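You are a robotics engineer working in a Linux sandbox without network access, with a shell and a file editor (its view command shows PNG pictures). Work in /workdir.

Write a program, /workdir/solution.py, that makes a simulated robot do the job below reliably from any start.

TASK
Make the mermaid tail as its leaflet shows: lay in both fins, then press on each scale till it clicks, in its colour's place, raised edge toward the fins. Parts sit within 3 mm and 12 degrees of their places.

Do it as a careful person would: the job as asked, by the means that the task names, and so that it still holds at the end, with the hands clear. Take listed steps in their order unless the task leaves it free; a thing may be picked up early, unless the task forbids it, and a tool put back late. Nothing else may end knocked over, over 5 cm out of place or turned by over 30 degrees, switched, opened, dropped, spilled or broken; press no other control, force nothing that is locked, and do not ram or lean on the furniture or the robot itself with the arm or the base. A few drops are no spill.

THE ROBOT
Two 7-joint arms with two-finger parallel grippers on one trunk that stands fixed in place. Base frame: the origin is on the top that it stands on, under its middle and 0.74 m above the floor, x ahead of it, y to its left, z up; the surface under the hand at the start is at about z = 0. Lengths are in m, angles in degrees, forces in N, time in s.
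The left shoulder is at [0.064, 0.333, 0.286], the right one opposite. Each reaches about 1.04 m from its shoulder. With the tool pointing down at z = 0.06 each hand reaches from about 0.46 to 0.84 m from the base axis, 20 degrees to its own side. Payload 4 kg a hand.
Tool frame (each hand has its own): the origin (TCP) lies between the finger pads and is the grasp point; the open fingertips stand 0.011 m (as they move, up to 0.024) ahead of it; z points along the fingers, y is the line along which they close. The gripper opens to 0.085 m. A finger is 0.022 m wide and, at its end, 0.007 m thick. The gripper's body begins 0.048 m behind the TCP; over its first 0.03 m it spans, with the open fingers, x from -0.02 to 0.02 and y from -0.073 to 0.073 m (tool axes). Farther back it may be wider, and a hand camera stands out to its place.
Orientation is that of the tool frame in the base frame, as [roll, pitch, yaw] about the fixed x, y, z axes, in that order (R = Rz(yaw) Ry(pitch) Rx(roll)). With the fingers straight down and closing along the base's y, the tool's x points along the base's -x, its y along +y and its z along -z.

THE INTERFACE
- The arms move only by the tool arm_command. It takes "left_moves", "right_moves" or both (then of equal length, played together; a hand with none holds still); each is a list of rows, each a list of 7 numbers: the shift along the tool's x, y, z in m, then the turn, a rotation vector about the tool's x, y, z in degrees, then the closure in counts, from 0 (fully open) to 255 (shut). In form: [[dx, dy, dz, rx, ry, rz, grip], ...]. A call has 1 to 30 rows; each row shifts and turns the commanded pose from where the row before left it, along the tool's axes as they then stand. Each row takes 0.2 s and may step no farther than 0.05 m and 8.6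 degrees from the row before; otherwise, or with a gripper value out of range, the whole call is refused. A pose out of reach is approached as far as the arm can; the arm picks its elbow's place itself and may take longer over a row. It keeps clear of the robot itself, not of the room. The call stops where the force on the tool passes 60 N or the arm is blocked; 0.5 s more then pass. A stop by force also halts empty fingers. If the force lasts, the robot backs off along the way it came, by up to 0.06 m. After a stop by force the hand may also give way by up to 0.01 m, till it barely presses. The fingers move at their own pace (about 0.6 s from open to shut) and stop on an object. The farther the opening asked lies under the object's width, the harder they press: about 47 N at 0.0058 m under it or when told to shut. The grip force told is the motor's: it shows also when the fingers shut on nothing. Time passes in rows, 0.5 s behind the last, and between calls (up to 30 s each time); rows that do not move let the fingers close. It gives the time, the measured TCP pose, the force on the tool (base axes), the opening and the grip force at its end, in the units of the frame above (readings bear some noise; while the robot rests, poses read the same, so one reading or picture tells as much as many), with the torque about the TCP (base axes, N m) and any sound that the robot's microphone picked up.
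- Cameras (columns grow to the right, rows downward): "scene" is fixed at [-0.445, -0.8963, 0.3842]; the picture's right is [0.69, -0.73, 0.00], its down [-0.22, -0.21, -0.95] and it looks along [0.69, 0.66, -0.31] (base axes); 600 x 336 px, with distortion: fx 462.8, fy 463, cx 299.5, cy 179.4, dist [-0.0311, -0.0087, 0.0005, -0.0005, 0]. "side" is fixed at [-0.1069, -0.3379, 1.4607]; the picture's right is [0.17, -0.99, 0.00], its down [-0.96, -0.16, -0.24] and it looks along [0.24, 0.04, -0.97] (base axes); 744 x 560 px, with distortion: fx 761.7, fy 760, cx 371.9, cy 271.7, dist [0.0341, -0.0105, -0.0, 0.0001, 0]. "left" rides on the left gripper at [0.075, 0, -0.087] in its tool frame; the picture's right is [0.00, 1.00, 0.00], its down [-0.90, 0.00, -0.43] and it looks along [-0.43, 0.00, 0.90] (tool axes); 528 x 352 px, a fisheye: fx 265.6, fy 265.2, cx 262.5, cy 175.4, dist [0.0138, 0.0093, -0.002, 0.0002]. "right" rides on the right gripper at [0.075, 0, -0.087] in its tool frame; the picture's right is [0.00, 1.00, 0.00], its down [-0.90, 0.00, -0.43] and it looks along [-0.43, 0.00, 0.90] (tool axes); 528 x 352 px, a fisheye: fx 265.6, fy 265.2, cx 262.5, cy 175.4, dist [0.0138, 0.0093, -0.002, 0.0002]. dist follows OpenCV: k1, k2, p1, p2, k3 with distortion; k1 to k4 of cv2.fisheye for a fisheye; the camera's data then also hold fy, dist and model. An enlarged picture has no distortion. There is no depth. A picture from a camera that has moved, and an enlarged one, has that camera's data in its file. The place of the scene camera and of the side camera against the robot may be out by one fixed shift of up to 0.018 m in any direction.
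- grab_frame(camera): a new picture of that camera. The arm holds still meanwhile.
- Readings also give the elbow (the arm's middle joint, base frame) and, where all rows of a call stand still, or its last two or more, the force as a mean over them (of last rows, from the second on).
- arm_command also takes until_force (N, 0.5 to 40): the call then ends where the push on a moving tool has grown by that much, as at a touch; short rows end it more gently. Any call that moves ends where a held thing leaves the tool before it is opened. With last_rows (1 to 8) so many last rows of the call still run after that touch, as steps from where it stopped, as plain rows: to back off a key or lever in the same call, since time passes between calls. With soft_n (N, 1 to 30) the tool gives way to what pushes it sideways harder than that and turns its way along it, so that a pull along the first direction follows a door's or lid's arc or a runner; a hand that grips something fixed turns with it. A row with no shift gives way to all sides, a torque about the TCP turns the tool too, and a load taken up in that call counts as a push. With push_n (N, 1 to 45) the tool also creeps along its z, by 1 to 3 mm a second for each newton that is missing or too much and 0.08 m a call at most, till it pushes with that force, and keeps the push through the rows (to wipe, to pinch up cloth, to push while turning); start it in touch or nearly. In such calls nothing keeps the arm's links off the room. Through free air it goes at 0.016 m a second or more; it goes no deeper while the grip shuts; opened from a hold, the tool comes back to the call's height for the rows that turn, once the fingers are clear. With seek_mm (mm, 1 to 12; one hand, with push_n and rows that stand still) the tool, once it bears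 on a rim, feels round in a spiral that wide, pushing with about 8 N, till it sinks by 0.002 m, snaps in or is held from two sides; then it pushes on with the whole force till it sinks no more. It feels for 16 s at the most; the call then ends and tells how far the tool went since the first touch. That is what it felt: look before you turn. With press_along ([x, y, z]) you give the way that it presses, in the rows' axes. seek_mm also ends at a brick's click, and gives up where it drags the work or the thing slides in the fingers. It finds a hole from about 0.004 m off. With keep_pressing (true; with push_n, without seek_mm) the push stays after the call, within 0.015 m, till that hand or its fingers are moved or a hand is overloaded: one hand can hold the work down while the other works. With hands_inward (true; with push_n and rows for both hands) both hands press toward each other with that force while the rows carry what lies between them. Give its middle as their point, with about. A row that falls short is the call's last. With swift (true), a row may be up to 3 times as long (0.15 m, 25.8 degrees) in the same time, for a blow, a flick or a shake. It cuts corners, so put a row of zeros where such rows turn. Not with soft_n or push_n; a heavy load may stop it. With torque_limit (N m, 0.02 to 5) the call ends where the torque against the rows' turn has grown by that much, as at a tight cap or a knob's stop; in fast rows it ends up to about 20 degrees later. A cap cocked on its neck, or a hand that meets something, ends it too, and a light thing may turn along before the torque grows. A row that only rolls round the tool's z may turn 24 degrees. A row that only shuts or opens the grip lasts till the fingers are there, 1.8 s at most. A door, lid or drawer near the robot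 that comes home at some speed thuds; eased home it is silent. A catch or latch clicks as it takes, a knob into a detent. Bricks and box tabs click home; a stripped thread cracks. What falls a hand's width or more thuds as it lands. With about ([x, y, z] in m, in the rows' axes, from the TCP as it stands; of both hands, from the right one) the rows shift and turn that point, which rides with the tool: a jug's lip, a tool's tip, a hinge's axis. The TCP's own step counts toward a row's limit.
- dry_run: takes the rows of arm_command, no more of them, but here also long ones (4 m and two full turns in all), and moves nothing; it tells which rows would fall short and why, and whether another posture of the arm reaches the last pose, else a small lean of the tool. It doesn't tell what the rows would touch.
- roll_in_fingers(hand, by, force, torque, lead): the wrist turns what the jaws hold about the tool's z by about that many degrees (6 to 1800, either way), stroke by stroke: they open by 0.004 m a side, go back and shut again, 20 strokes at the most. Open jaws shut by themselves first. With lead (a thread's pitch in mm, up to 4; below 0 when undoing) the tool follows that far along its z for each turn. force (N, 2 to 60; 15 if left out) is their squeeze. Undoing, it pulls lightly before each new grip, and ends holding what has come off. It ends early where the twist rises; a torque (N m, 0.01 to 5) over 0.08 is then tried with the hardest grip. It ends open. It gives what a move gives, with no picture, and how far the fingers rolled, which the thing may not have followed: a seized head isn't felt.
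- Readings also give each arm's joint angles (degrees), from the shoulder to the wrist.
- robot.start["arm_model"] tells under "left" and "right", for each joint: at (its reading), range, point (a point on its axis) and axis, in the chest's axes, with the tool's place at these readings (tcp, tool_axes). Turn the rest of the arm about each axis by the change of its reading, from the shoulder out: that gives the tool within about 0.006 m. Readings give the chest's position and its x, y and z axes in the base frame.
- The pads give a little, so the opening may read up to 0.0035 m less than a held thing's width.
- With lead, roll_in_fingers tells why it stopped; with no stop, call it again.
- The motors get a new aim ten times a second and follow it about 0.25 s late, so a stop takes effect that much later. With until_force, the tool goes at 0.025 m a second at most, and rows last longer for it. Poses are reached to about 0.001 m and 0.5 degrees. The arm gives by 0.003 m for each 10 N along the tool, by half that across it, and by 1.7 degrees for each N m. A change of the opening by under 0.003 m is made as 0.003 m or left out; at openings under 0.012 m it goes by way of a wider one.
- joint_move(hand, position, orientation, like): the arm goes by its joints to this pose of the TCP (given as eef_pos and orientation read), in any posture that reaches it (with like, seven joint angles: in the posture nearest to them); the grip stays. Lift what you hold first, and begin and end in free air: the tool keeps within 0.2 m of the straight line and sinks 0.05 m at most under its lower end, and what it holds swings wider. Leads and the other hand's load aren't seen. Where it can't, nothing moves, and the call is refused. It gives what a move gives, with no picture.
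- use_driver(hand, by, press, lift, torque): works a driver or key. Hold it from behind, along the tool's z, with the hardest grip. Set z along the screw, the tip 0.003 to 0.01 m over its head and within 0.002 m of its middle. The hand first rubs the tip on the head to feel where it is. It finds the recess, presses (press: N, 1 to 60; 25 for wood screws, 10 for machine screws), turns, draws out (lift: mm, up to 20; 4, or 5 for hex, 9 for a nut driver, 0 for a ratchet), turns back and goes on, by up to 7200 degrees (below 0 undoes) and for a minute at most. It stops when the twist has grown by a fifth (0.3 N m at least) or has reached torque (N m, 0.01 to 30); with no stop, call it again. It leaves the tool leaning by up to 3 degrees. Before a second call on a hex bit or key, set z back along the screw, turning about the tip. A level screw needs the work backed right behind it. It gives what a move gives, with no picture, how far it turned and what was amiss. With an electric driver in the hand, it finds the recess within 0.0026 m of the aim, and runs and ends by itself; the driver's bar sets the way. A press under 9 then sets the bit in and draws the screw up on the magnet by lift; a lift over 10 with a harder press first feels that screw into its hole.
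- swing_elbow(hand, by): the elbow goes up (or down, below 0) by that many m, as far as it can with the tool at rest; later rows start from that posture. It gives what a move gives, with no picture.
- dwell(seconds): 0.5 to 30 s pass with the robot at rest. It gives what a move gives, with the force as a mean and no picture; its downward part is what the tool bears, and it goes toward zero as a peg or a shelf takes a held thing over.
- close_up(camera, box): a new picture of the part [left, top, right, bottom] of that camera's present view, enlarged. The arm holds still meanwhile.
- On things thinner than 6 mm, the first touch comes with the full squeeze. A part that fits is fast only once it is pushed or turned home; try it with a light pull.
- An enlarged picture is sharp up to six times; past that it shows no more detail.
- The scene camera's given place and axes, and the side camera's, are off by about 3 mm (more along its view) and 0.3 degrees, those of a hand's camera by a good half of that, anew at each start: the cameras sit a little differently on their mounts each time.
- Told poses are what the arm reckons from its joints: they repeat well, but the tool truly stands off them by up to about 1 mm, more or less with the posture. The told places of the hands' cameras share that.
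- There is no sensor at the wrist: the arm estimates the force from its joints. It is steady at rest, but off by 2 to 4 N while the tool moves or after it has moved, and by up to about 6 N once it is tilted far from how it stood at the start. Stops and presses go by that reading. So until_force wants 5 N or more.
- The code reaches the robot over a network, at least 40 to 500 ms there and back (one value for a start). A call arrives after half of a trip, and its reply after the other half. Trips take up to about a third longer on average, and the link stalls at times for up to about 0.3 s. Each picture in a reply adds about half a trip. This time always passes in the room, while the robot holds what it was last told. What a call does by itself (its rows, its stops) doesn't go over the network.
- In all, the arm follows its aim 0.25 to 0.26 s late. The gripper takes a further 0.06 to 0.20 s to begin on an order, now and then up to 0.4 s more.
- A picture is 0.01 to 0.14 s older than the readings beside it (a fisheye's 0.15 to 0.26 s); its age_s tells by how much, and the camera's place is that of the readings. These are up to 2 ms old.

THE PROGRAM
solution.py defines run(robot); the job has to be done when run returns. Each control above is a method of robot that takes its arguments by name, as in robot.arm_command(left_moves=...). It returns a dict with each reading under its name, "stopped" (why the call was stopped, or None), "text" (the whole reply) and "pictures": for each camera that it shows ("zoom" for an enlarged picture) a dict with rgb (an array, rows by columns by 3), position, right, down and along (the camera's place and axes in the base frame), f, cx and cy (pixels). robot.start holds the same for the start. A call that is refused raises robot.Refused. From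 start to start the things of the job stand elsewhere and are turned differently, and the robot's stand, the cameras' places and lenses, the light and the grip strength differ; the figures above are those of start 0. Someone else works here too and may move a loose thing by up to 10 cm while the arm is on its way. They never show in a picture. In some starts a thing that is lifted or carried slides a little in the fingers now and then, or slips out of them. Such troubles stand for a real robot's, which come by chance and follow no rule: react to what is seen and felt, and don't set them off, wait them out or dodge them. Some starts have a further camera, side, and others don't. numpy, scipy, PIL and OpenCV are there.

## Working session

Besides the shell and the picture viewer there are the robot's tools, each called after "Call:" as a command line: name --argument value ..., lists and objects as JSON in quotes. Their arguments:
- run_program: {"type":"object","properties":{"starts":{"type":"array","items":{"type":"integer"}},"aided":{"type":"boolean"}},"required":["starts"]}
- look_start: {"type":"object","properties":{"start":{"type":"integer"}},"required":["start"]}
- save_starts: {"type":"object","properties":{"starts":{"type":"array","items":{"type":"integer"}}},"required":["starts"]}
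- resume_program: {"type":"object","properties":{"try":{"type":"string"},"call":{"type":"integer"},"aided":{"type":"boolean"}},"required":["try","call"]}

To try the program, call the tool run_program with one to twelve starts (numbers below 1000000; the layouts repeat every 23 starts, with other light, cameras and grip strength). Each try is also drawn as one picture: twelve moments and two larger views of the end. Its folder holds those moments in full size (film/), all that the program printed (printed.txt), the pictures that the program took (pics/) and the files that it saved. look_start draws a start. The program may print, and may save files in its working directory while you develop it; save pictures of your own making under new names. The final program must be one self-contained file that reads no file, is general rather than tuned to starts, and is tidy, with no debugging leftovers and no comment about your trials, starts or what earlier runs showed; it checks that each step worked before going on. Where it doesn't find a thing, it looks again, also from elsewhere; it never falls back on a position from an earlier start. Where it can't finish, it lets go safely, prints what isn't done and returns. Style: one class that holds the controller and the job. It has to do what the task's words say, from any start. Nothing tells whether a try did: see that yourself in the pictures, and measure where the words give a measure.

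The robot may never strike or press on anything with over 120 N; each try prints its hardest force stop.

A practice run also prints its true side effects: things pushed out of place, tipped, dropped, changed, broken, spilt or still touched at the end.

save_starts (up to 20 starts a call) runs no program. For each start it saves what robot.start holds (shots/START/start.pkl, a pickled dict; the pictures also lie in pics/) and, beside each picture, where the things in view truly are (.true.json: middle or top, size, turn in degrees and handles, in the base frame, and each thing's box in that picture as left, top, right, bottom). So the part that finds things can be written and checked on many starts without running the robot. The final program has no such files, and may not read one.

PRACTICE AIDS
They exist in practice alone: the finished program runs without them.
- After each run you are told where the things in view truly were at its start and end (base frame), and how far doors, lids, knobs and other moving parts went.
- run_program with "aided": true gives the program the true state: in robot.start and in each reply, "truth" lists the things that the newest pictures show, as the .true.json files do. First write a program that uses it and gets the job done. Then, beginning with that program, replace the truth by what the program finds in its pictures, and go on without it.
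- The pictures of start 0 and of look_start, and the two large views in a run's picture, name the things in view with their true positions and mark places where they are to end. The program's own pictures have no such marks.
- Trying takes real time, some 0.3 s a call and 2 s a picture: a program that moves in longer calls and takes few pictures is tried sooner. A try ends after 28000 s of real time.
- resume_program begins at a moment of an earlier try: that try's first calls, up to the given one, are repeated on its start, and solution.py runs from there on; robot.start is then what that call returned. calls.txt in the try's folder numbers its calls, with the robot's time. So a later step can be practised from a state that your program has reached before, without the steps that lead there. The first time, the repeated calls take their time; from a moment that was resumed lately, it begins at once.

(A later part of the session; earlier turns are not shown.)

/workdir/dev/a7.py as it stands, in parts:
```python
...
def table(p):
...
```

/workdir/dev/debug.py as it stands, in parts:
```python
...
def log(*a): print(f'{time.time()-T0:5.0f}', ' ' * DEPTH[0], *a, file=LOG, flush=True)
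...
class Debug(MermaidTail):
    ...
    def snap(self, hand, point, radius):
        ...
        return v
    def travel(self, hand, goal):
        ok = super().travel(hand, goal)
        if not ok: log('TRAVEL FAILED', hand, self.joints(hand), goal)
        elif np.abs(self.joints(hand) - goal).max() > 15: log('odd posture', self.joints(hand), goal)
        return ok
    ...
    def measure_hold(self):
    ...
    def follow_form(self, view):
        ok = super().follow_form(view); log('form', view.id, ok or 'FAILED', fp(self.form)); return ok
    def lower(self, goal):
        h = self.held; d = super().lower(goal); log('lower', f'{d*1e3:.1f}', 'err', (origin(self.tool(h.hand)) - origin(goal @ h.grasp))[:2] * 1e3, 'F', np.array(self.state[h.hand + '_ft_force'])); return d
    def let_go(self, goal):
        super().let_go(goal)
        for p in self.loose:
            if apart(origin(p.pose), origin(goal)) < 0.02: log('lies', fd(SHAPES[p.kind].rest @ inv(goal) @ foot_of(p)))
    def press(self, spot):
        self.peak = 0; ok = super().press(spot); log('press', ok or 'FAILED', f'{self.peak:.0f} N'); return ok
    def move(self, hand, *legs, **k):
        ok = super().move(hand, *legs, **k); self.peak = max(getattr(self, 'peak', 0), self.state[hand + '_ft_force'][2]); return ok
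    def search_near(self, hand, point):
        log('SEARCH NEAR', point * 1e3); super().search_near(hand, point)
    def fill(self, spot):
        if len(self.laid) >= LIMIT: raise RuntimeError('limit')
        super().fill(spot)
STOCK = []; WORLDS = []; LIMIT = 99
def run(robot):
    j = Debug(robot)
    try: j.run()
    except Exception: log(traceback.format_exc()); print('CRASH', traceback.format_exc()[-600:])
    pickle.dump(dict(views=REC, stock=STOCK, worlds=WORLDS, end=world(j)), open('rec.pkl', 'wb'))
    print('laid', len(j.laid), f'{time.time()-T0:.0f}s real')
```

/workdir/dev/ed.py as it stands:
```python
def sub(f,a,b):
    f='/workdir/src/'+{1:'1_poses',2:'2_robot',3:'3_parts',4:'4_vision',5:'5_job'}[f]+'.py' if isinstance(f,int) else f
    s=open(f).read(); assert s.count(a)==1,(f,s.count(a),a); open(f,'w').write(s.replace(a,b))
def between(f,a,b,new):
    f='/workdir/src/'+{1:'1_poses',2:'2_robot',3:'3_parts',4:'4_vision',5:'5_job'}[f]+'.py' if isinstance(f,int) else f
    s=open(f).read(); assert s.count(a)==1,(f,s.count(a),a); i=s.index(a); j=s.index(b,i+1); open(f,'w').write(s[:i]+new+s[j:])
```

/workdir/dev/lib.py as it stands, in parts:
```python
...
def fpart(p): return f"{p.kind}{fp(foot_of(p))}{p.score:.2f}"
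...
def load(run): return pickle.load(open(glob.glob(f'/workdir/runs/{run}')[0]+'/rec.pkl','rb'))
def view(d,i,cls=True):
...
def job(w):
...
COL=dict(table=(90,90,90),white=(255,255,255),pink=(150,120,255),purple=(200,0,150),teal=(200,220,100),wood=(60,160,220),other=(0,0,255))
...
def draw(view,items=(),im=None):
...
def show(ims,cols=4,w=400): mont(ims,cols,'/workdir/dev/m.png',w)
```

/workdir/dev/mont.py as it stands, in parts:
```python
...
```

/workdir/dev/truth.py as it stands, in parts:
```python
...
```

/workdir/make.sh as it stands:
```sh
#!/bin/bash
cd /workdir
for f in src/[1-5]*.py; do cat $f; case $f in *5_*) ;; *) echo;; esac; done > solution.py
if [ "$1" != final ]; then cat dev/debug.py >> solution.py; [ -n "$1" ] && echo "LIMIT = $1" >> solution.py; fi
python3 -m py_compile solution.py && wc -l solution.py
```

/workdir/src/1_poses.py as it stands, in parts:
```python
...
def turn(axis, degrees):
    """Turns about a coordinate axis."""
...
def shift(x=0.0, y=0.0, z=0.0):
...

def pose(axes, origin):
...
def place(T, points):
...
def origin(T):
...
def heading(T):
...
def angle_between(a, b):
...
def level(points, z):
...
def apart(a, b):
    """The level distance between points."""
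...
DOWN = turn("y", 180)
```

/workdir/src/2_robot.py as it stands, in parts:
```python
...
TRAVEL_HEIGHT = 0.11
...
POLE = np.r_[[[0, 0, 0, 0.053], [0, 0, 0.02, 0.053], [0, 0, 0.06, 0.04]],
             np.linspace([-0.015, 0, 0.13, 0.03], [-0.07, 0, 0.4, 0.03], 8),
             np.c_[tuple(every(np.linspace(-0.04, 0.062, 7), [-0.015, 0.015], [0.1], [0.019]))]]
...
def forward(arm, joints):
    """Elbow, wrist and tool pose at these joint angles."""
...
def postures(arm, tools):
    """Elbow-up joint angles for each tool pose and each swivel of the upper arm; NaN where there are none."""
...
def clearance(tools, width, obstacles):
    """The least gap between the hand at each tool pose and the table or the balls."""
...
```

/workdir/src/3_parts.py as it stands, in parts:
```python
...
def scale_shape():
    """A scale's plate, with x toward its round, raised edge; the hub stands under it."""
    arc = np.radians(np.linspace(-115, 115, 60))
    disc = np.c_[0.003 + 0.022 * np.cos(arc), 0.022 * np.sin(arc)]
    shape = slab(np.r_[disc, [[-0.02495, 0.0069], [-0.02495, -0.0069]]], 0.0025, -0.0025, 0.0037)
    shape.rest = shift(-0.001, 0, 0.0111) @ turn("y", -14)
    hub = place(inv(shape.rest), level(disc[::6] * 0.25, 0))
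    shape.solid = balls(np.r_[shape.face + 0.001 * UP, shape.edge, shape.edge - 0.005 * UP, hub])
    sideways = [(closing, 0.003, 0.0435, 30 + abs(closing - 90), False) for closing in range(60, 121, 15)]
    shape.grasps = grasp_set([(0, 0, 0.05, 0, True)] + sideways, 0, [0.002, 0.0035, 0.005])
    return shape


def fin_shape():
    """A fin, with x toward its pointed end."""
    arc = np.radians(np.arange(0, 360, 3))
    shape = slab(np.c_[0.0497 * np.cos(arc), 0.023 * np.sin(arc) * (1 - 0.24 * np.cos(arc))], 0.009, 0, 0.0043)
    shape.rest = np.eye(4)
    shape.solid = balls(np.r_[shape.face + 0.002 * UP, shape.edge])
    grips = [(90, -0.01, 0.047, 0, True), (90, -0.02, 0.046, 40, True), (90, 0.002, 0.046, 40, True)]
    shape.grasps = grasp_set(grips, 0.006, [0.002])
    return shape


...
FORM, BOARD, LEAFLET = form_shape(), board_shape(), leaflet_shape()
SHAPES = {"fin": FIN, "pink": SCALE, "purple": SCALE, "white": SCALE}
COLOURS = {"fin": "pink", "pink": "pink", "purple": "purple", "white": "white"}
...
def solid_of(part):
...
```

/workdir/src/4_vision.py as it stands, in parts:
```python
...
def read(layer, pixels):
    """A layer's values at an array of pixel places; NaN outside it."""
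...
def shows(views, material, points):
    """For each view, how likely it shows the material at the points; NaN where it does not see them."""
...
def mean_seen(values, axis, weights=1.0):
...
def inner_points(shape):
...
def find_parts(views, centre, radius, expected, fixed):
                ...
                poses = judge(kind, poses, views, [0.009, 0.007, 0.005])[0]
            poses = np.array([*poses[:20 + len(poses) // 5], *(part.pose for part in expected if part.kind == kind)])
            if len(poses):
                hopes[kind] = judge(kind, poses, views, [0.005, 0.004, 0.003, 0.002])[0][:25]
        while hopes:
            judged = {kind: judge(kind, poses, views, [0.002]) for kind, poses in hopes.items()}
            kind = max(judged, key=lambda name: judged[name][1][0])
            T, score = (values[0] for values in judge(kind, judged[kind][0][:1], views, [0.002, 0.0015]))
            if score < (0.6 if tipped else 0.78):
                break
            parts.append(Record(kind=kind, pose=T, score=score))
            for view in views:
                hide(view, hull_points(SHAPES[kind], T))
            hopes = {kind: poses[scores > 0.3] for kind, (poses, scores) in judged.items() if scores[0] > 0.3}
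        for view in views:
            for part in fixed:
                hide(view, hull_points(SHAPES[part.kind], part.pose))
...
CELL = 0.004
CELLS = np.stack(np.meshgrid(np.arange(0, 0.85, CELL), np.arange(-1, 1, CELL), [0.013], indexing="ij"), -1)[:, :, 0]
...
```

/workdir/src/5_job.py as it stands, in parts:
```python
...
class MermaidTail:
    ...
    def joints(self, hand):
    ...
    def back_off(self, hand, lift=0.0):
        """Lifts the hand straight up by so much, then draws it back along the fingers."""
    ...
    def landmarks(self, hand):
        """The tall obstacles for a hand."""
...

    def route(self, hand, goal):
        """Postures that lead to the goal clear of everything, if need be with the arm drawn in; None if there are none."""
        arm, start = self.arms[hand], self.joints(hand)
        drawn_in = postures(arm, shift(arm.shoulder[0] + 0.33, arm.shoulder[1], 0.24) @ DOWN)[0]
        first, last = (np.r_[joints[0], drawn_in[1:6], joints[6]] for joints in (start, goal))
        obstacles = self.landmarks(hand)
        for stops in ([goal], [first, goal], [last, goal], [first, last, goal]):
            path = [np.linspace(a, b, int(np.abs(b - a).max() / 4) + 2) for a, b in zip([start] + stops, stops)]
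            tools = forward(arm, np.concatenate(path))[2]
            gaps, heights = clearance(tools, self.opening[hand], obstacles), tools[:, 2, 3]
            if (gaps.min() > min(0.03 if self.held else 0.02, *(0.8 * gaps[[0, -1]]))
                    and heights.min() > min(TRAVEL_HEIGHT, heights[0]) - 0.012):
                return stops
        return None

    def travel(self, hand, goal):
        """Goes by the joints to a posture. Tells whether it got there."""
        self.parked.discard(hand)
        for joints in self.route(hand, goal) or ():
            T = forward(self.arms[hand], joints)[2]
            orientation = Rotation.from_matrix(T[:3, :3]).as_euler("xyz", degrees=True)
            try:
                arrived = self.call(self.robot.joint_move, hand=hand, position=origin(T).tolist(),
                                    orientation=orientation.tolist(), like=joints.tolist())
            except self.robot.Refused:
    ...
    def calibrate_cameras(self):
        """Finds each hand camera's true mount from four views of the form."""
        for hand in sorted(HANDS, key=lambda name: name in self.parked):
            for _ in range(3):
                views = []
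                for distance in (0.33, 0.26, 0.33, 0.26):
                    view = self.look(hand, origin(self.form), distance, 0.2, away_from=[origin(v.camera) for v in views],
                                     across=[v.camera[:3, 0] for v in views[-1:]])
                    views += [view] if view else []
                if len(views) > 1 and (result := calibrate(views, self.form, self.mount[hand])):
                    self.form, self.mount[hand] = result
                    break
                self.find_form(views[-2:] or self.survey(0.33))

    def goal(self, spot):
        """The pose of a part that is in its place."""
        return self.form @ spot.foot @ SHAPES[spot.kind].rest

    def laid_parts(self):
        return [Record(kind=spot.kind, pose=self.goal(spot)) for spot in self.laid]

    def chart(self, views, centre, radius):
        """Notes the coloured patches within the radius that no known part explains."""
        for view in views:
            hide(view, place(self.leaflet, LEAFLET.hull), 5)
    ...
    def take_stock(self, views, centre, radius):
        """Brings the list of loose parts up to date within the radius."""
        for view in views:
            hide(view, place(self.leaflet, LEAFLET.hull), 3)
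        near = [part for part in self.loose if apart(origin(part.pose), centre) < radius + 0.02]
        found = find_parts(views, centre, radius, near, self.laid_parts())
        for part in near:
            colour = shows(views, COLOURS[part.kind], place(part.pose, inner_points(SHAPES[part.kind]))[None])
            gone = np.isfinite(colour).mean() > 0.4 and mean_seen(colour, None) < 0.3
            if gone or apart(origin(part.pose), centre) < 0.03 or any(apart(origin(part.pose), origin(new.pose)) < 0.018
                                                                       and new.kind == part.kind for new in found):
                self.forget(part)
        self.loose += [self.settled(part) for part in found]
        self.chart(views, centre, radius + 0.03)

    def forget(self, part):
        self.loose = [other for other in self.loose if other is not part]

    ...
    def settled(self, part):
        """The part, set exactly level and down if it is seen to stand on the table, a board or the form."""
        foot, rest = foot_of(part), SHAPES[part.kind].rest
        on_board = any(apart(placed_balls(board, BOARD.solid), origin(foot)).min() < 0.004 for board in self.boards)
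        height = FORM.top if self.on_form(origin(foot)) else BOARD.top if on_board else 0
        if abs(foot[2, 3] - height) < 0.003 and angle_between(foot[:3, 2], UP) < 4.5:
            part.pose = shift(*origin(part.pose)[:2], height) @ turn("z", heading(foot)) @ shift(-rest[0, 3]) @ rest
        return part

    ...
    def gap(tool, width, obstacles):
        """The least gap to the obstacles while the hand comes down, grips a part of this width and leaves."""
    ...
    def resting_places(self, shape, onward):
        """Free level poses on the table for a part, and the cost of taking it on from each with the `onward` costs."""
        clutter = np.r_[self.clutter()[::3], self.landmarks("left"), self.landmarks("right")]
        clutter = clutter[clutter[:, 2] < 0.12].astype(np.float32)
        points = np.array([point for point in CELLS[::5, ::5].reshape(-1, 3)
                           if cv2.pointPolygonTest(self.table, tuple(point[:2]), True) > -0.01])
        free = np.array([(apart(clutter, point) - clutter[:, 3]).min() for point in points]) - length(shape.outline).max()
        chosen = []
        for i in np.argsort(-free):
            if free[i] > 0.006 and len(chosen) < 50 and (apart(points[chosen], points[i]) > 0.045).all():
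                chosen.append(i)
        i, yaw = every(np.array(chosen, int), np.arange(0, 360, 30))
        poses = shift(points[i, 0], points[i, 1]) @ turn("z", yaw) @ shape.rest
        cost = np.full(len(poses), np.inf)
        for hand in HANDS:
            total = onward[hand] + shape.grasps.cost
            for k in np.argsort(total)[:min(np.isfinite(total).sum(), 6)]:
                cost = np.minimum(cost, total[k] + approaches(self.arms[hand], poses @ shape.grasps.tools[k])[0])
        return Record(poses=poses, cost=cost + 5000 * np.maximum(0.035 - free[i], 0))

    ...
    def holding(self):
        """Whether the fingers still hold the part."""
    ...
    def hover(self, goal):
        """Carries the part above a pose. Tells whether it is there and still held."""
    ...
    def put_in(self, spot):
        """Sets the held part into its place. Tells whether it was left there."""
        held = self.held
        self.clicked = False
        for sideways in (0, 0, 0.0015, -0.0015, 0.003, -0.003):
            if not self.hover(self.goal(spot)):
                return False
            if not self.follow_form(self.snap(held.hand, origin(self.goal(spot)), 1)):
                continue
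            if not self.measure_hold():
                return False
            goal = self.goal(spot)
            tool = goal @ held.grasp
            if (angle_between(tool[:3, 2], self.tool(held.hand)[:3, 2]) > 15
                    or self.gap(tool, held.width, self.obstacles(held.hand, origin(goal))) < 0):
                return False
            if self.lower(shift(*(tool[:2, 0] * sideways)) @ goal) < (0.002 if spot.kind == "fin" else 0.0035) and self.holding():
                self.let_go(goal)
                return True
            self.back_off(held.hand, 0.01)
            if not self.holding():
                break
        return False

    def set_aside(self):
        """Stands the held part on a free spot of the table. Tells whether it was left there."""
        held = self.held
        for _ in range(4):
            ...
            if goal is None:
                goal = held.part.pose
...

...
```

```bash
cd /workdir && for s in 1 4 20 18; do echo == $s; grep -B3 -A1 "pick FAILED" runs/017_start$s/log.txt | grep -E "stock" | cut -c1-190 | sed 's/  */ /g'; done; cat > dev/chk.py <<'E'
from lib import *
from truth import truth
import re
for run in sys.argv[1:]:
    d=load(run); s=int(run.split('start')[1])
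    st=d['stock']; k=next((i for i,x in enumerate(st) if x['world']['table'] is not None),None)
    w=st[k]['world'] if k is not None else d['end']; j=job(w)
    n={k:sum(p.kind==k for p in j.loose) for k in SHAPES}
    print(run,'stocks',k,n,'boards',len(j.boards),'minscore %.2f'%min(p.score for p in j.loose),'stray',[(int((ndimage.binary_opening(j.stray==c,np.ones((3,3)))).sum())) for c in (1,2,3,4)])
E
cd dev; python3 chk.py 017_start1 017_start4 017_start5 017_start6 017_start18 017_start20
```

```text
== 1
 228 stock 15 [49, 48] [267.1 32.6 23.1] 0.4s pink[265.9 31.5 12.0 y-140.6 t0.0]0.98 purple[246.4 102.1 12.0 y-65.4 t0.0]0.94 missing 1
 239 stock 16 [50, 51] [267.1 32.6 23.1] 0.4s pink[323.7 72.4 12.0 y-143.6 t0.0]1.00 purple[246.0 102.6 12.0 y-64.9 t0.0]0.89 missing 1
 247 stock 17 [53, 52] [324.5 73. 23.1] 0.4s pink[324.1 72.8 12.0 y-143.2 t0.0]0.99 purple[314.1 131.9 12.0 y178.0 t0.0]0.90 missing 1
== 4
 312 stock 20 [62, 61] [ 500. -151.9 11.1] 0.3s pink[500.7 -152.1 0.0 y-10.0 t0.0]0.98 missing 0
 324 stock 21 [63, 64] [ 500. -151.9 11.1] 0.2s pink[577.0 -177.7 0.0 y-11.0 t0.0]0.97 missing 0
 330 stock 22 [66, 65] [ 576. -177.5 11.1] 0.3s pink[577.8 -177.9 0.0 y-10.7 t0.0]0.99 missing 0
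== 20
 173 stock 16 [48, 49] [ 132. -508. 16.] 0.3s pink[133.1 -507.8 0.0 y69.1 t0.0]0.96 missing 0
 185 stock 17 [51, 50] [ 430.2 -569.7 11.1] 0.2s purple[430.8 -568.6 0.0 y50.2 t0.0]0.99 missing 0
 195 stock 18 [52, 53] [ 430.2 -569.7 11.1] 0.2s purple[425.3 -652.8 0.0 y40.7 t0.0]1.00 missing 0
 201 stock 19 [55, 54] [ 424.6 -653.4 11.1] 0.2s purple[425.6 -653.6 0.0 y40.3 t0.0]0.99 missing 0
== 18
 300 stock 17 [57, 56] [473.1 371.2 11.1] 0.2s purple[472.7 372.2 0.0 y126.0 t0.0]0.99 missing 2
017_start1 stocks 14 {'fin': 2, 'pink': 7, 'purple': 5, 'white': 5} boards 2 minscore 0.88 stray [0, 0, 60, 1180]
017_start4 stocks 18 {'fin': 2, 'pink': 8, 'purple': 5, 'white': 5} boards 2 minscore 0.61 stray [0, 0, 225, 1207]
017_start5 stocks 17 {'fin': 2, 'pink': 7, 'purple': 5, 'white': 5} boards 2 minscore 0.88 stray [0, 0, 36, 1221]
017_start6 stocks 16 {'fin': 2, 'pink': 7, 'purple': 5, 'white': 5} boards 2 minscore 0.89 stray [0, 12, 119, 1189]
017_start18 stocks 15 {'fin': 2, 'pink': 7, 'purple': 5, 'white': 5} boards 2 minscore 0.83 stray [0, 0, 209, 1205]
017_start20 stocks 17 {'fin': 2, 'pink': 7, 'purple': 5, 'white': 5} boards 2 minscore 0.92 stray [0, 0, 18, 1173]
```

```bash
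cd /workdir/dev && cat > a8.py <<'E'
from lib import *
def chartim(j):
    im=np.array([(90,90,90),(150,120,255),(200,0,150),(255,255,255),(0,0,255)],np.uint8)[j.stray]
    im=cv2.resize(im,None,fx=2,fy=2,interpolation=cv2.INTER_NEAREST)
    px=lambda P:(np.c_[(P[:,1]+1),P[:,0]]/CELL*2).astype(np.int32)
    for sh,T,c in [(FORM,j.form,(200,220,100))]+[(BOARD,b,(60,160,220)) for b in j.boards]+[(SHAPES[p.kind],p.pose,COL[COLOURS[p.kind]]) for p in j.loose]:
        cv2.polylines(im,[px(place(T,level(sh.outline,0)))],True,c,1)
    cv2.polylines(im,[cv2.convexHull(px(place(j.leaflet,LEAFLET.hull)))],True,(0,255,0),1)
    if j.table is not None: cv2.polylines(im,[px(j.table[:,0])],True,(0,200,200),1)
    return im[::-1,::-1].copy()
if __name__=='__main__':
    ims=[]
    for run in ('017_start4','017_start18'):
        d=load(run); st=d['stock']; k=next(i for i,x in enumerate(st) if x['world']['table'] is not None); j=job(st[k]['world']); ims.append(chartim(j))
        for p in j.loose:
            if p.score<0.8:
                print(fpart(p)); s=min(st[:k],key=lambda x:apart(x['centre'],origin(p.pose)))
                ims.append(np.hstack([draw(view(d,i),[q for q in j.loose]) for i in s['ids']]))
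    show(ims,2,800)
E
python3 a8.py
```

```text
pink[484.3 235.8 8.5 y-0.9 t49.7]0.61
```

View /workdir/dev/m.png

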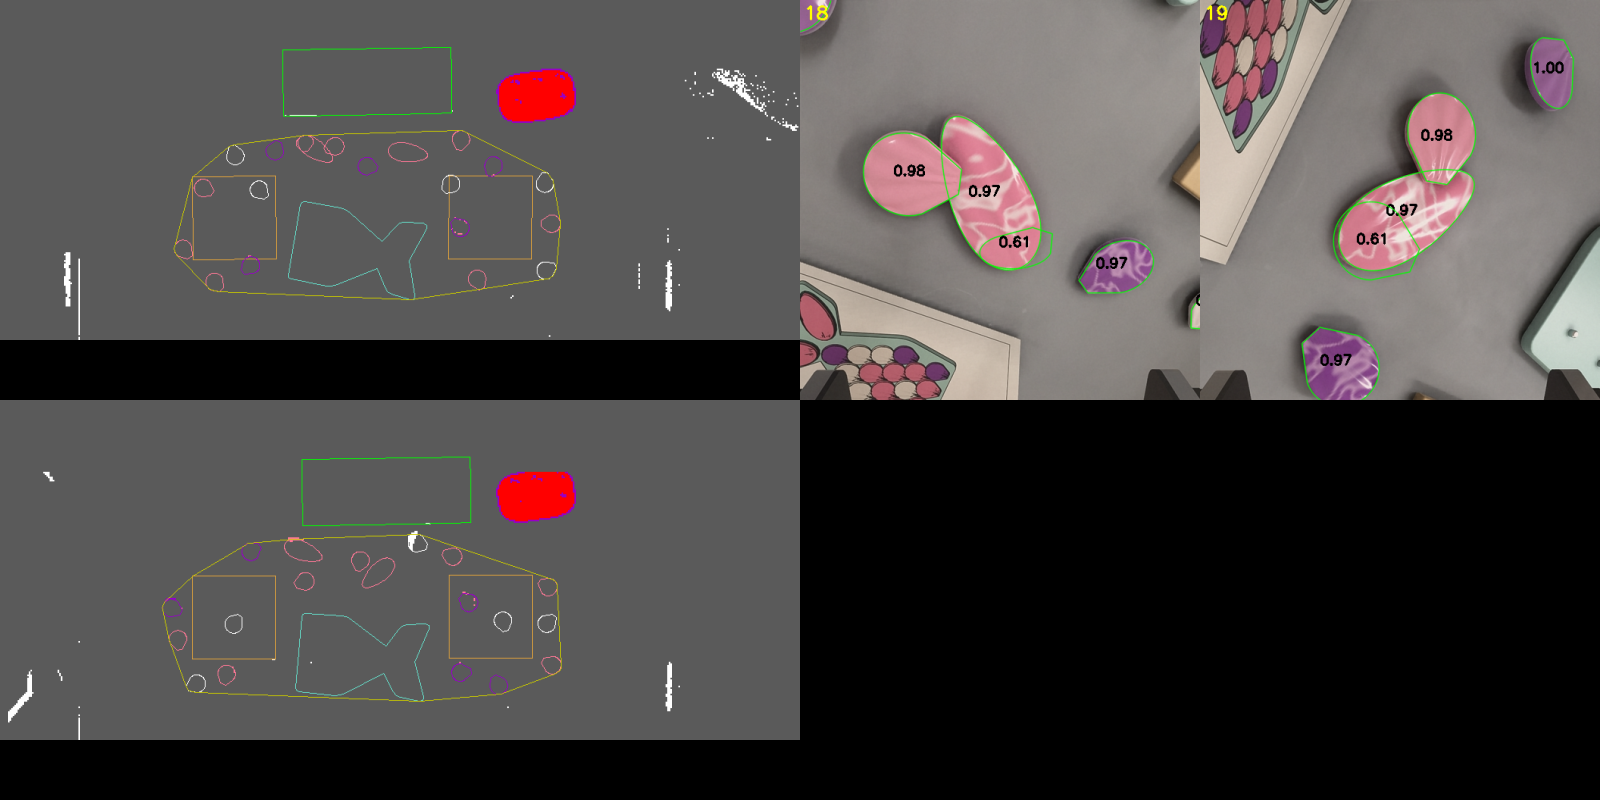

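```bash
cd /workdir/dev && python3 - <<'E'
from ed import *
sub(3,'''    shape.rest = shift(-0.001, 0, 0.0111) @ turn("y", -14)
''','''    shape.rest = shift(z=0.0111) @ turn("y", -14)
    shape.seated, shape.perched = 0.0014, 0.0055  # how far above its place it rests around the peg, and on top of it
''')
sub(3,'''    shape.rest = np.eye(4)
''','''    shape.rest = np.eye(4)
    shape.seated, shape.perched = 0.0002, 0.003  # how far above its place it rests within the ring, and on top of it
''')
sub(3,'[0.002, 0.0035, 0.005])','[0.002, 0.0035])')
sub(5,'@ turn("z", heading(foot)) @ shift(-rest[0, 3]) @ rest','@ turn("z", heading(foot)) @ rest')
sub(4,'if score < (0.6 if tipped else 0.78):','if score < (0.68 if tipped else 0.8):')
between(5,'''        for part in near:
            colour''','''        self.chart(views, centre, radius + 0.03)''','''        for part in near:
            colour = shows(views, COLOURS[part.kind], place(part.pose, inner_points(SHAPES[part.kind]))[None])
            in_sight = np.isfinite(colour).mean()
            if (in_sight > (0.4 if mean_seen(colour, None) < 0.3 else 0.9) or apart(origin(part.pose), centre) < 0.03
                    or any(apart(origin(part.pose), origin(new.pose)) < 0.018 and new.kind == part.kind for new in found)):
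                self.forget(part)
        for part in found:
            self.loose.append(self.settled(part))
            for point in solid_of(part)[::8]:
                self.stray[apart(CELLS, point) < 0.012] = 0
''')
between(5,'    def route(','    def travel(','''    def route(self, hand, goal):
        """Postures that lead to the goal clear of everything; None if there are none.

        Where the direct way is barred, the arm swings toward the front or draws in, at either end.
        """
        arm, start = self.arms[hand], self.joints(hand)
        drawn_in = postures(arm, shift(arm.shoulder[0] + 0.33, arm.shoulder[1], 0.24) @ DOWN)[0]

        def detours(joints):
            swung = joints[0] - np.clip(joints[0], -25, 25)
            return [[], [np.r_[joints[0], drawn_in[1:6], joints[6]]], [np.r_[swung, joints[1:]]],
                    [np.r_[swung, drawn_in[1:6], joints[6]]]]

        obstacles = self.landmarks(hand)
        for stops in sorted((first + last + [goal] for first in detours(start) for last in detours(goal)), key=len):
            path = [np.linspace(a, b, int(np.abs(b - a).max() / 4) + 2) for a, b in zip([start] + stops, stops)]
            tools = forward(arm, np.concatenate(path))[2]
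            gaps, heights = clearance(tools, self.opening[hand], obstacles), tools[:, 2, 3]
            if (gaps.min() > min(0.03 if self.held else 0.02, *(0.8 * gaps[[0, -1]]))
                    and heights.min() > min(TRAVEL_HEIGHT, heights[0]) - 0.012):
                return stops
        return None

''')
sub(5,'''        return Record(poses=poses, cost=cost + 5000 * np.maximum(0.035 - free[i], 0))''','''        posts = np.array([POLE[0, :3], *(arm.shoulder for arm in self.arms.values())])
        cramped = np.maximum(0.2 - apart(points[i, None], posts).min(1), 0)
        return Record(poses=poses, cost=cost + 5000 * np.maximum(0.035 - free[i], 0) + 2000 * cramped)''')
between(5,'    def lower(','    def let_go(','''    def lower(self, goal):
        """Brings the part straight down to a pose. Gives how far above it the part stopped."""
        hand = self.held.hand
        tool = goal @ self.held.grasp
        if self.aim[hand][2, 3] > tool[2, 3] + 0.02:
            self.move(hand, (shift(z=0.018) @ tool, 0.015), (shift(z=0.009) @ tool, 0.004), until_force=8)
        else:
            self.move(hand, (shift(z=0.004) @ self.aim[hand], 0.004), (shift(z=0.009) @ tool, 0.004))
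        if self.holding():
            self.move(hand, (shift(z=-0.001) @ tool, 0.001), until_force=7)
        return self.tool(hand)[2, 3] - tool[2, 3]

    def seat(self, goal):
        """Lowers the part at the goal, then at spots around it, until it sinks in. Tells whether it did."""
        held, shape = self.held, SHAPES[self.held.part.kind]
        around = place(turn("z", [90, 270, 0, 180, 45, 225, 135, 315]), np.array([[0.0017, 0, 0]]))[:, 0]
        for offset in [np.zeros(3), *(around @ self.form[:3, :3].T)]:
            for _ in range(2):
                height = self.lower(shift(*offset[:2]) @ goal)
                if not self.holding() or height > shape.perched + 0.003:
                    return False
                if height < shape.seated + 0.0012:
                    return True
                if height > shape.perched - 0.0008:
                    break
                offset = origin(self.tool(held.hand)) - origin(goal @ held.grasp)  # the way in has guided it there
        return False

''')
between(5,'''        for sideways in (0, 0, 0.0015''','    def set_aside(','''        for _ in range(3):
            if not self.hover(self.goal(spot)):
                return False
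            if not self.follow_form(self.snap(held.hand, origin(self.goal(spot)), 1)):
                continue
            if not self.measure_hold():
                return False
            goal = self.goal(spot)
            tool = goal @ held.grasp
            if (angle_between(tool[:3, 2], self.tool(held.hand)[:3, 2]) > 15
                    or self.gap(tool, held.width, self.obstacles(held.hand, origin(goal))) < 0):
                return False
            if self.seat(goal):
                self.let_go(goal)
                return True
            self.back_off(held.hand, 0.01)
            if not self.holding():
                break
        return False

''')
sub('/workdir/dev/debug.py',"if apart(origin(p.pose), origin(goal)) < 0.02: log('lies'","if apart(origin(p.pose), origin(goal)) < 0.02 and p.kind == kind: log('lies'")
sub('/workdir/dev/debug.py',"        super().let_go(goal)\n","        kind = self.held.part.kind; super().let_go(goal)\n")
sub('/workdir/dev/debug.py',"    try: j.run()\n","    try: j.run()\n")
E
cat > sm.py <<'E'
import sys,glob,re
for r in sorted(glob.glob(f'/workdir/runs/{sys.argv[1]}_start*')):
    L=open(r+'/log.txt').read().split('\n')
    c=lambda p:sum(bool(re.search(p,l)) for l in L)
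    F=[int(x) for l in L for x in re.findall(r'press True (\d+)',l)]
    print(r.split('/')[-1],'t',L[-2][:5].strip(),'plans',c('== plan'),'relay',c('direct False'),'lowers',c(' lower '),'pressed',len(F),max(F,default=0),'|',*[f'{k}:{c(p)}' for k,p in dict(noplan=r'== plan .* None',pickF='pick FAILED',holdF='hold .* FAILED',formF='form .* FAILED',pressF='press FAILED',travF='TRAVEL F',refused='REFUSED',left='left the tool',search='SEARCH',heard='heard: (?!snap)',stop=r'stopped(?!.*left the tool)',odd='odd posture',crash='Traceback').items() if c(p)])
E
cd .. && ./make.sh
```

```text
1441 solution.py
```

Call:
run_program --starts '[0,1,4,6,18,20]'

```text
start 0: the program ran to its end; ended at 488 s after 248 calls; force stops 0; side effects: none; picture: runs/018_start0/film.png
truly, at the start (base frame, m): tail form middle [0.305, -0.205, 0.01], turned -90.0 degrees; tail fin middle [0.533, 0.116, 0.005], turned 21.0 degrees; tail fin middle [0.47, -0.252, 0.005], turned 57.0 degrees; purple tail scale middle [0.46, -0.207, 0.011], turned 140.0 degrees; pink tail scale middle [0.208, -0.693, 0.01], turned 170.0 degrees; pink tail scale middle [0.246, 0.167, 0.022], turned -89.0 degrees; purple tail scale middle [0.162, 0.144, 0.01], turned 172.0 degrees; pink tail scale middle [0.275, -0.567, 0.022], turned 159.0 degrees; white tail scale middle [0.141, -0.604, 0.01], turned 99.0 degrees; pink tail scale middle [0.353, -0.686, 0.01], turned 60.0 degrees; purple tail scale middle [0.132, -0.408, 0.01], turned -59.0 degrees; pink tail scale middle [0.403, -0.003, 0.01], turned 106.0 degrees; pink tail scale middle [0.133, 0.053, 0.01], turned -168.0 degrees; purple tail scale middle [0.439, -0.609, 0.01], turned 57.0 degrees; white tail scale middle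 [0.189, -0.535, 0.01], turned 5.0 degrees; pink tail scale middle [0.161, -0.112, 0.01], turned -73.0 degrees
truly, at the end (base frame, m): tail form middle [0.305, -0.205, 0.01], turned -90.0 degrees; tail fin middle [0.355, -0.31, 0.019], turned -48.0 degrees; tail fin middle [0.255, -0.311, 0.019], turned -132.0 degrees; purple tail scale middle [0.48, -0.163, 0.01], turned 90.0 degrees; pink tail scale middle [0.208, -0.693, 0.01], turned 170.0 degrees; pink tail scale middle [0.246, 0.167, 0.022], turned -89.0 degrees; purple tail scale middle [0.162, 0.144, 0.01], turned 172.0 degrees; pink tail scale middle [0.275, -0.567, 0.022], turned 159.0 degrees; white tail scale middle [0.141, -0.604, 0.01], turned 99.0 degrees; pink tail scale middle [0.353, -0.686, 0.01], turned 60.0 degrees; purple tail scale middle [0.132, -0.408, 0.01], turned -59.0 degrees; pink tail scale middle [0.403, -0.003, 0.01], turned 106.0 degrees; pink tail scale middle [0.133, 0.053, 0.01], turned -168.0 degrees; purple tail scale middle [0.439, -0.609, 0.01], turned 57.0 degrees; white tail scale middle [0.189, -0.535, 0.01], turned 5.0 degrees; pink tail scale middle [0.161, -0.112, 0.01], turned -73.0 degrees
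Stopped: there is no place to put a part down. Not done: purple scale 1 of row 1, white scale 1 of row 2, white scale 2 of row 2, white scale 1 of row 3, pink scale 2 of row 3, white scale 3 of row 3, purple scale 1 of row 4, pink scale 2 of row 4, pink scale 3 of row 4, purple scale 4 of row 4, pink scale 1 of row 5, white scale 2 of row 5, pink scale 3 of row 5, purple scale 1 of row 6, pink scale 2 of row 6, pink scale 3 of row 6, purple scale 4 of row 6
laid 2 360s real

start 1: the program ran to its end; ended at 2267 s after 1124 calls; force stops 0; side effects: none; picture: runs/018_start1/film.png
truly, at the start (base frame, m): tail form middle [0.255, -0.255, 0.01], turned -90.0 degrees; tail fin middle [0.421, -0.152, 0.005], turned -103.0 degrees; tail fin middle [0.412, -0.346, 0.005], turned -95.0 degrees; purple tail scale middle [0.315, 0.132, 0.022], turned 176.0 degrees; pink tail scale middle [0.104, -0.595, 0.01], turned 154.0 degrees; pink tail scale middle [0.1, -0.172, 0.01], turned -114.0 degrees; purple tail scale middle [0.245, 0.104, 0.022], turned -65.0 degrees; pink tail scale middle [0.427, -0.573, 0.01], turned 27.0 degrees; white tail scale middle [0.296, -0.726, 0.01], turned 33.0 degrees; pink tail scale middle [0.183, -0.585, 0.022], turned 84.0 degrees; purple tail scale middle [0.421, -0.289, 0.01], turned -23.0 degrees; pink tail scale middle [0.267, 0.032, 0.022], turned -141.0 degrees; pink tail scale middle [0.098, 0.159, 0.01], turned 108.0 degrees; purple tail scale middle [0.359, -0.477, 0.022], turned 120.0 degrees; white tail scale middle [0.441, -0.397, 0.012], turned 60.0 degrees; pink tail scale middle [0.091, 0.006, 0.01], turned 4.0 degrees
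truly, at the end (base frame, m): tail form middle [0.255, -0.255, 0.01], turned -90.0 degrees; tail fin middle [0.305, -0.36, 0.019], turned -48.0 degrees; tail fin middle [0.205, -0.361, 0.019], turned -132.0 degrees; purple tail scale middle [0.185, -0.124, 0.024], turned -90.0 degrees; pink tail scale middle [0.279, -0.192, 0.024], turned -90.0 degrees; pink tail scale middle [0.302, -0.158, 0.024], turned -90.0 degrees; purple tail scale middle [0.185, -0.192, 0.024], turned -91.0 degrees; pink tail scale middle [0.232, -0.192, 0.024], turned -89.0 degrees; white tail scale middle [0.302, -0.226, 0.024], turned -91.0 degrees; pink tail scale middle [0.208, -0.158, 0.024], turned -91.0 degrees; purple tail scale middle [0.326, -0.124, 0.024], turned -91.0 degrees; pink tail scale middle [0.255, -0.226, 0.024], turned -90.0 degrees; pink tail scale middle [0.279, -0.124, 0.024], turned -90.0 degrees; purple tail scale middle [0.255, -0.294, 0.024], turned -90.0 degrees; white tail scale middle [0.208, -0.226, 0.024], turned -90.0 degrees; pink tail scale middle [0.232, -0.124, 0.024], turned -90.0 degrees
laid 19 2114s real

start 4: the program ran to its end; ended at 2165 s after 1037 calls; force stops 0; side effects: none; picture: runs/018_start4/film.png
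truly, at the start (base frame, m): tail form middle [0.222, 0.104, 0.01], turned -100.0 degrees; tail fin middle [0.477, 0.211, 0.005], turned -124.0 degrees; tail fin middle [0.469, -0.021, 0.005], turned -98.0 degrees; purple tail scale middle [0.476, 0.311, 0.01], turned 158.0 degrees; pink tail scale middle [0.291, -0.376, 0.01], turned -91.0 degrees; pink tail scale middle [0.143, 0.461, 0.01], turned 41.0 degrees; purple tail scale middle [0.186, 0.375, 0.011], turned -48.0 degrees; pink tail scale middle [0.499, -0.152, 0.01], turned -10.0 degrees; white tail scale middle [0.175, -0.367, 0.01], turned 117.0 degrees; pink tail scale middle [0.15, -0.194, 0.01], turned 24.0 degrees; purple tail scale middle [0.435, 0.08, 0.01], turned 75.0 degrees; pink tail scale middle [0.379, 0.489, 0.022], turned 61.0 degrees; pink tail scale middle [0.226, 0.54, 0.011], turned 37.0 degrees; purple tail scale middle [0.433, -0.233, 0.012], turned -21.0 degrees; white tail scale middle [0.388, -0.126, 0.022], turned -43.0 degrees; pink tail scale middle [0.484, 0.165, 0.011], turned -68.0 degrees
truly, at the end (base frame, m): tail form middle [0.222, 0.104, 0.01], turned -100.0 degrees; tail fin middle [0.156, 0.011, 0.019], turned -143.0 degrees; tail fin middle [0.252, -0.008, 0.019], turned -58.0 degrees; purple tail scale middle [0.303, 0.154, 0.024], turned -101.0 degrees; pink tail scale middle [0.222, 0.237, 0.024], turned -101.0 degrees; pink tail scale middle [0.268, 0.229, 0.024], turned -101.0 degrees; purple tail scale middle [0.176, 0.246, 0.024], turned -100.0 degrees; pink tail scale middle [0.21, 0.17, 0.024], turned -100.0 degrees; white tail scale middle [0.239, 0.2, 0.024], turned -101.0 degrees; pink tail scale middle [0.193, 0.208, 0.024], turned -100.0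 degrees; purple tail scale middle [0.215, 0.066, 0.024], turned -101.0 degrees; pink tail scale middle [0.286, 0.192, 0.024], turned -100.0 degrees; pink tail scale middle [0.256, 0.162, 0.024], turned -100.0 degrees; purple tail scale middle [0.315, 0.221, 0.024], turned -101.0 degrees; white tail scale middle [0.198, 0.103, 0.024], turned -100.0 degrees; pink tail scale middle [0.227, 0.133, 0.024], turned -100.0 degrees
laid 19 2045s real

start 6: the program ran to its end; ended at 981 s after 510 calls; force stops 0; side effects: none; picture: runs/018_start6/film.png
truly, at the start (base frame, m): tail form middle [0.287, 0.167, 0.01], turned -88.0 degrees; tail fin middle [0.585, 0.396, 0.005], turned -19.0 degrees; tail fin middle [0.488, -0.01, 0.005], turned -105.0 degrees; purple tail scale middle [0.454, 0.181, 0.01], turned -66.0 degrees; pink tail scale middle [0.168, -0.096, 0.01], turned -80.0 degrees; pink tail scale middle [0.585, 0.444, 0.01], turned -136.0 degrees; purple tail scale middle [0.4, 0.582, 0.012], turned 158.0 degrees; pink tail scale middle [0.241, -0.06, 0.012], turned 147.0 degrees; white tail scale middle [0.152, -0.166, 0.01], turned 92.0 degrees; pink tail scale middle [0.446, -0.297, 0.01], turned 155.0 degrees; purple tail scale middle [0.503, -0.114, 0.01], turned -175.0 degrees; pink tail scale middle [0.264, 0.625, 0.01], turned 59.0 degrees; pink tail scale middle [0.454, 0.322, 0.01], turned -53.0 degrees; purple tail scale middle [0.436, -0.201, 0.01], turned -162.0 degrees; white tail scale middle [0.141, -0.261, 0.01], turned 114.0 degrees; pink tail scale middle [0.387, 0.498, 0.022], turned -54.0 degrees
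truly, at the end (base frame, m): tail form middle [0.287, 0.167, 0.01], turned -88.0 degrees; tail fin middle [0.242, 0.059, 0.019], turned -130.0 degrees; tail fin middle [0.341, 0.063, 0.019], turned -46.0 degrees; purple tail scale middle [0.454, 0.181, 0.01], turned -66.0 degrees; pink tail scale middle [0.286, 0.196, 0.024], turned -87.0 degrees; pink tail scale middle [0.52, 0.52, 0.01], turned 120.0 degrees; purple tail scale middle [0.288, 0.128, 0.024], turned -88.0 degrees; pink tail scale middle [0.241, -0.06, 0.012], turned 147.0 degrees; white tail scale middle [0.239, 0.194, 0.024], turned -88.0 degrees; pink tail scale middle [0.446, -0.297, 0.01], turned 155.0 degrees; purple tail scale middle [0.503, -0.114, 0.01], turned -175.0 degrees; pink tail scale middle [0.264, 0.625, 0.01], turned 59.0 degrees; pink tail scale middle [0.454, 0.322, 0.01], turned -53.0 degrees; purple tail scale middle [0.436, -0.201, 0.01], turned -162.0 degrees; white tail scale middle [0.141, -0.261, 0.01], turned 114.0 degrees; pink tail scale middle [0.388, 0.499, 0.022], turned -55.0 degrees
Stopped: there is no place to put a part down. Not done: white scale 3 of row 3, purple scale 1 of row 4, pink scale 2 of row 4, pink scale 3 of row 4, purple scale 4 of row 4, pink scale 1 of row 5, white scale 2 of row 5, pink scale 3 of row 5, purple scale 1 of row 6, pink scale 2 of row 6, pink scale 3 of row 6, purple scale 4 of row 6
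laid 7 821s real

start 18: the program ran to its end; ended at 320 s after 168 calls; force stops 0; side effects: none; picture: runs/018_start18/film.png
truly, at the start (base frame, m): tail form middle [0.206, 0.093, 0.01], turned -95.0 degrees; tail fin middle [0.472, 0.243, 0.005], turned -111.0 degrees; tail fin middle [0.417, 0.057, 0.005], turned 132.0 degrees; purple tail scale middle [0.328, 0.568, 0.01], turned 66.0 degrees; pink tail scale middle [0.384, -0.368, 0.01], turned -122.0 degrees; pink tail scale middle [0.447, 0.101, 0.01], turned -13.0 degrees; purple tail scale middle [0.472, 0.372, 0.01], turned 126.0 degrees; pink tail scale middle [0.188, -0.378, 0.01], turned -113.0 degrees; white tail scale middle [0.296, -0.258, 0.022], turned 13.0 degrees; pink tail scale middle [0.46, -0.13, 0.01], turned -109.0 degrees; purple tail scale middle [0.139, -0.246, 0.01], turned -149.0 degrees; pink tail scale middle [0.396, 0.241, 0.01], turned -70.0 degrees; pink tail scale middle [0.161, 0.433, 0.01], turned -18.0 degrees; purple tail scale middle [0.169, -0.154, 0.01], turned 97.0 degrees; white tail scale middle [0.294, -0.369, 0.01], turned 136.0 degrees; pink tail scale middle [0.248, 0.554, 0.01], turned 9.0 degrees
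truly, at the end (base frame, m): tail form middle [0.206, 0.093, 0.01], turned -95.0 degrees; tail fin middle [0.247, -0.015, 0.019], turned -53.0 degrees; tail fin middle [0.417, 0.057, 0.005], turned 132.0 degrees; purple tail scale middle [0.328, 0.568, 0.01], turned 66.0 degrees; pink tail scale middle [0.384, -0.368, 0.01], turned -122.0 degrees; pink tail scale middle [0.447, 0.101, 0.01], turned -13.0 degrees; purple tail scale middle [0.472, 0.372, 0.01], turned 126.0 degrees; pink tail scale middle [0.188, -0.378, 0.01], turned -113.0 degrees; white tail scale middle [0.296, -0.258, 0.022], turned 13.0 degrees; pink tail scale middle [0.46, -0.13, 0.01], turned -109.0 degrees; purple tail scale middle [0.139, -0.246, 0.01], turned -149.0 degrees; pink tail scale middle [0.396, 0.241, 0.01], turned -70.0 degrees; pink tail scale middle [0.161, 0.433, 0.01], turned -18.0 degrees; purple tail scale middle [0.169, -0.154, 0.01], turned 97.0 degrees; white tail scale middle [0.294, -0.369, 0.01], turned 136.0 degrees; pink tail scale middle [0.248, 0.554, 0.01], turned 9.0 degrees
Stopped: there is no place to put a part down. Not done: fin 1, fin 2, purple scale 1 of row 1, white scale 1 of row 2, white scale 2 of row 2, white scale 1 of row 3, pink scale 2 of row 3, white scale 3 of row 3, purple scale 1 of row 4, pink scale 2 of row 4, pink scale 3 of row 4, purple scale 4 of row 4, pink scale 1 of row 5, white scale 2 of row 5, pink scale 3 of row 5, purple scale 1 of row 6, pink scale 2 of row 6, pink scale 3 of row 6, purple scale 4 of row 6
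laid 0 225s real

start 20: the program ran to its end; ended at 1724 s after 995 calls; force stops 0; side effects: none; picture: runs/018_start20/film.png
truly, at the start (base frame, m): tail form middle [0.234, -0.084, 0.01], turned 84.0 degrees; tail fin middle [0.453, -0.026, 0.005], turned 151.0 degrees; tail fin middle [0.466, -0.373, 0.005], turned 86.0 degrees; purple tail scale middle [0.251, 0.355, 0.01], turned -173.0 degrees; pink tail scale middle [0.49, -0.453, 0.01], turned -134.0 degrees; pink tail scale middle [0.436, -0.092, 0.01], turned -151.0 degrees; purple tail scale middle [0.389, 0.158, 0.022], turned 148.0 degrees; pink tail scale middle [0.235, -0.463, 0.022], turned 52.0 degrees; white tail scale middle [0.429, -0.359, 0.01], turned -35.0 degrees; pink tail scale middle [0.132, -0.509, 0.01], turned 69.0 degrees; purple tail scale middle [0.389, -0.461, 0.022], turned 56.0 degrees; pink tail scale middle [0.25, 0.229, 0.022], turned -67.0 degrees; pink tail scale middle [0.346, 0.372, 0.01], turned 65.0 degrees; purple tail scale middle [0.214, -0.346, 0.022], turned -113.0 degrees; white tail scale middle [0.272, -0.552, 0.012], turned -85.0 degrees; pink tail scale middle [0.473, 0.115, 0.01], turned 6.0 degrees
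truly, at the end (base frame, m): tail form middle [0.234, -0.084, 0.01], turned 84.0 degrees; tail fin middle [0.196, 0.026, 0.019], turned 126.0 degrees; tail fin middle [0.295, 0.016, 0.019], turned 42.0 degrees; purple tail scale middle [0.251, 0.355, 0.01], turned -173.0 degrees; pink tail scale middle [0.49, -0.453, 0.01], turned -134.0 degrees; pink tail scale middle [0.436, -0.092, 0.01], turned -151.0 degrees; purple tail scale middle [0.389, 0.158, 0.022], turned 148.0 degrees; pink tail scale middle [0.235, -0.463, 0.022], turned 52.0 degrees; white tail scale middle [0.379, -0.18, 0.01], turned -60.0 degrees; pink tail scale middle [0.132, -0.509, 0.01], turned 69.0 degrees; purple tail scale middle [0.389, -0.461, 0.022], turned 56.0 degrees; pink tail scale middle [0.25, 0.229, 0.022], turned -67.0 degrees; pink tail scale middle [0.346, 0.372, 0.01], turned 65.0 degrees; purple tail scale middle [0.214, -0.346, 0.022], turned -113.0 degrees; white tail scale middle [0.272, -0.552, 0.012], turned -85.0 degrees; pink tail scale middle [0.473, 0.115, 0.01], turned 6.0 degrees
Stopped: the white scale 1 of row 2 could not be put in. Not done: white scale 1 of row 2, white scale 2 of row 2, white scale 1 of row 3, pink scale 2 of row 3, white scale 3 of row 3, purple scale 1 of row 4, pink scale 2 of row 4, pink scale 3 of row 4, purple scale 4 of row 4, pink scale 1 of row 5, white scale 2 of row 5, pink scale 3 of row 5, purple scale 1 of row 6, pink scale 2 of row 6, pink scale 3 of row 6, purple scale 4 of row 6
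laid 3 1622s real
```

```bash
cd /workdir; python3 dev/sm.py 018
```

```text
018_start0 t 345 plans 4 relay 1 lowers 3 pressed 0 0 | travF:5 refused:5 odd:1
018_start1 t 2110 plans 32 relay 6 lowers 28 pressed 17 42 | noplan:1 pickF:2 holdF:5 travF:1 left:1 search:2 odd:1
018_start18 t 208 plans 1 relay 0 lowers 0 pressed 0 0 | odd:1
018_start20 t 1618 plans 29 relay 1 lowers 29 pressed 1 18 | holdF:39 odd:1
018_start4 t 2039 plans 27 relay 6 lowers 41 pressed 17 39 | pickF:1 holdF:2 travF:8 refused:8 odd:1
018_start6 t 805 plans 12 relay 2 lowers 10 pressed 5 35 | pickF:1 holdF:3 travF:5 refused:5 odd:1
```

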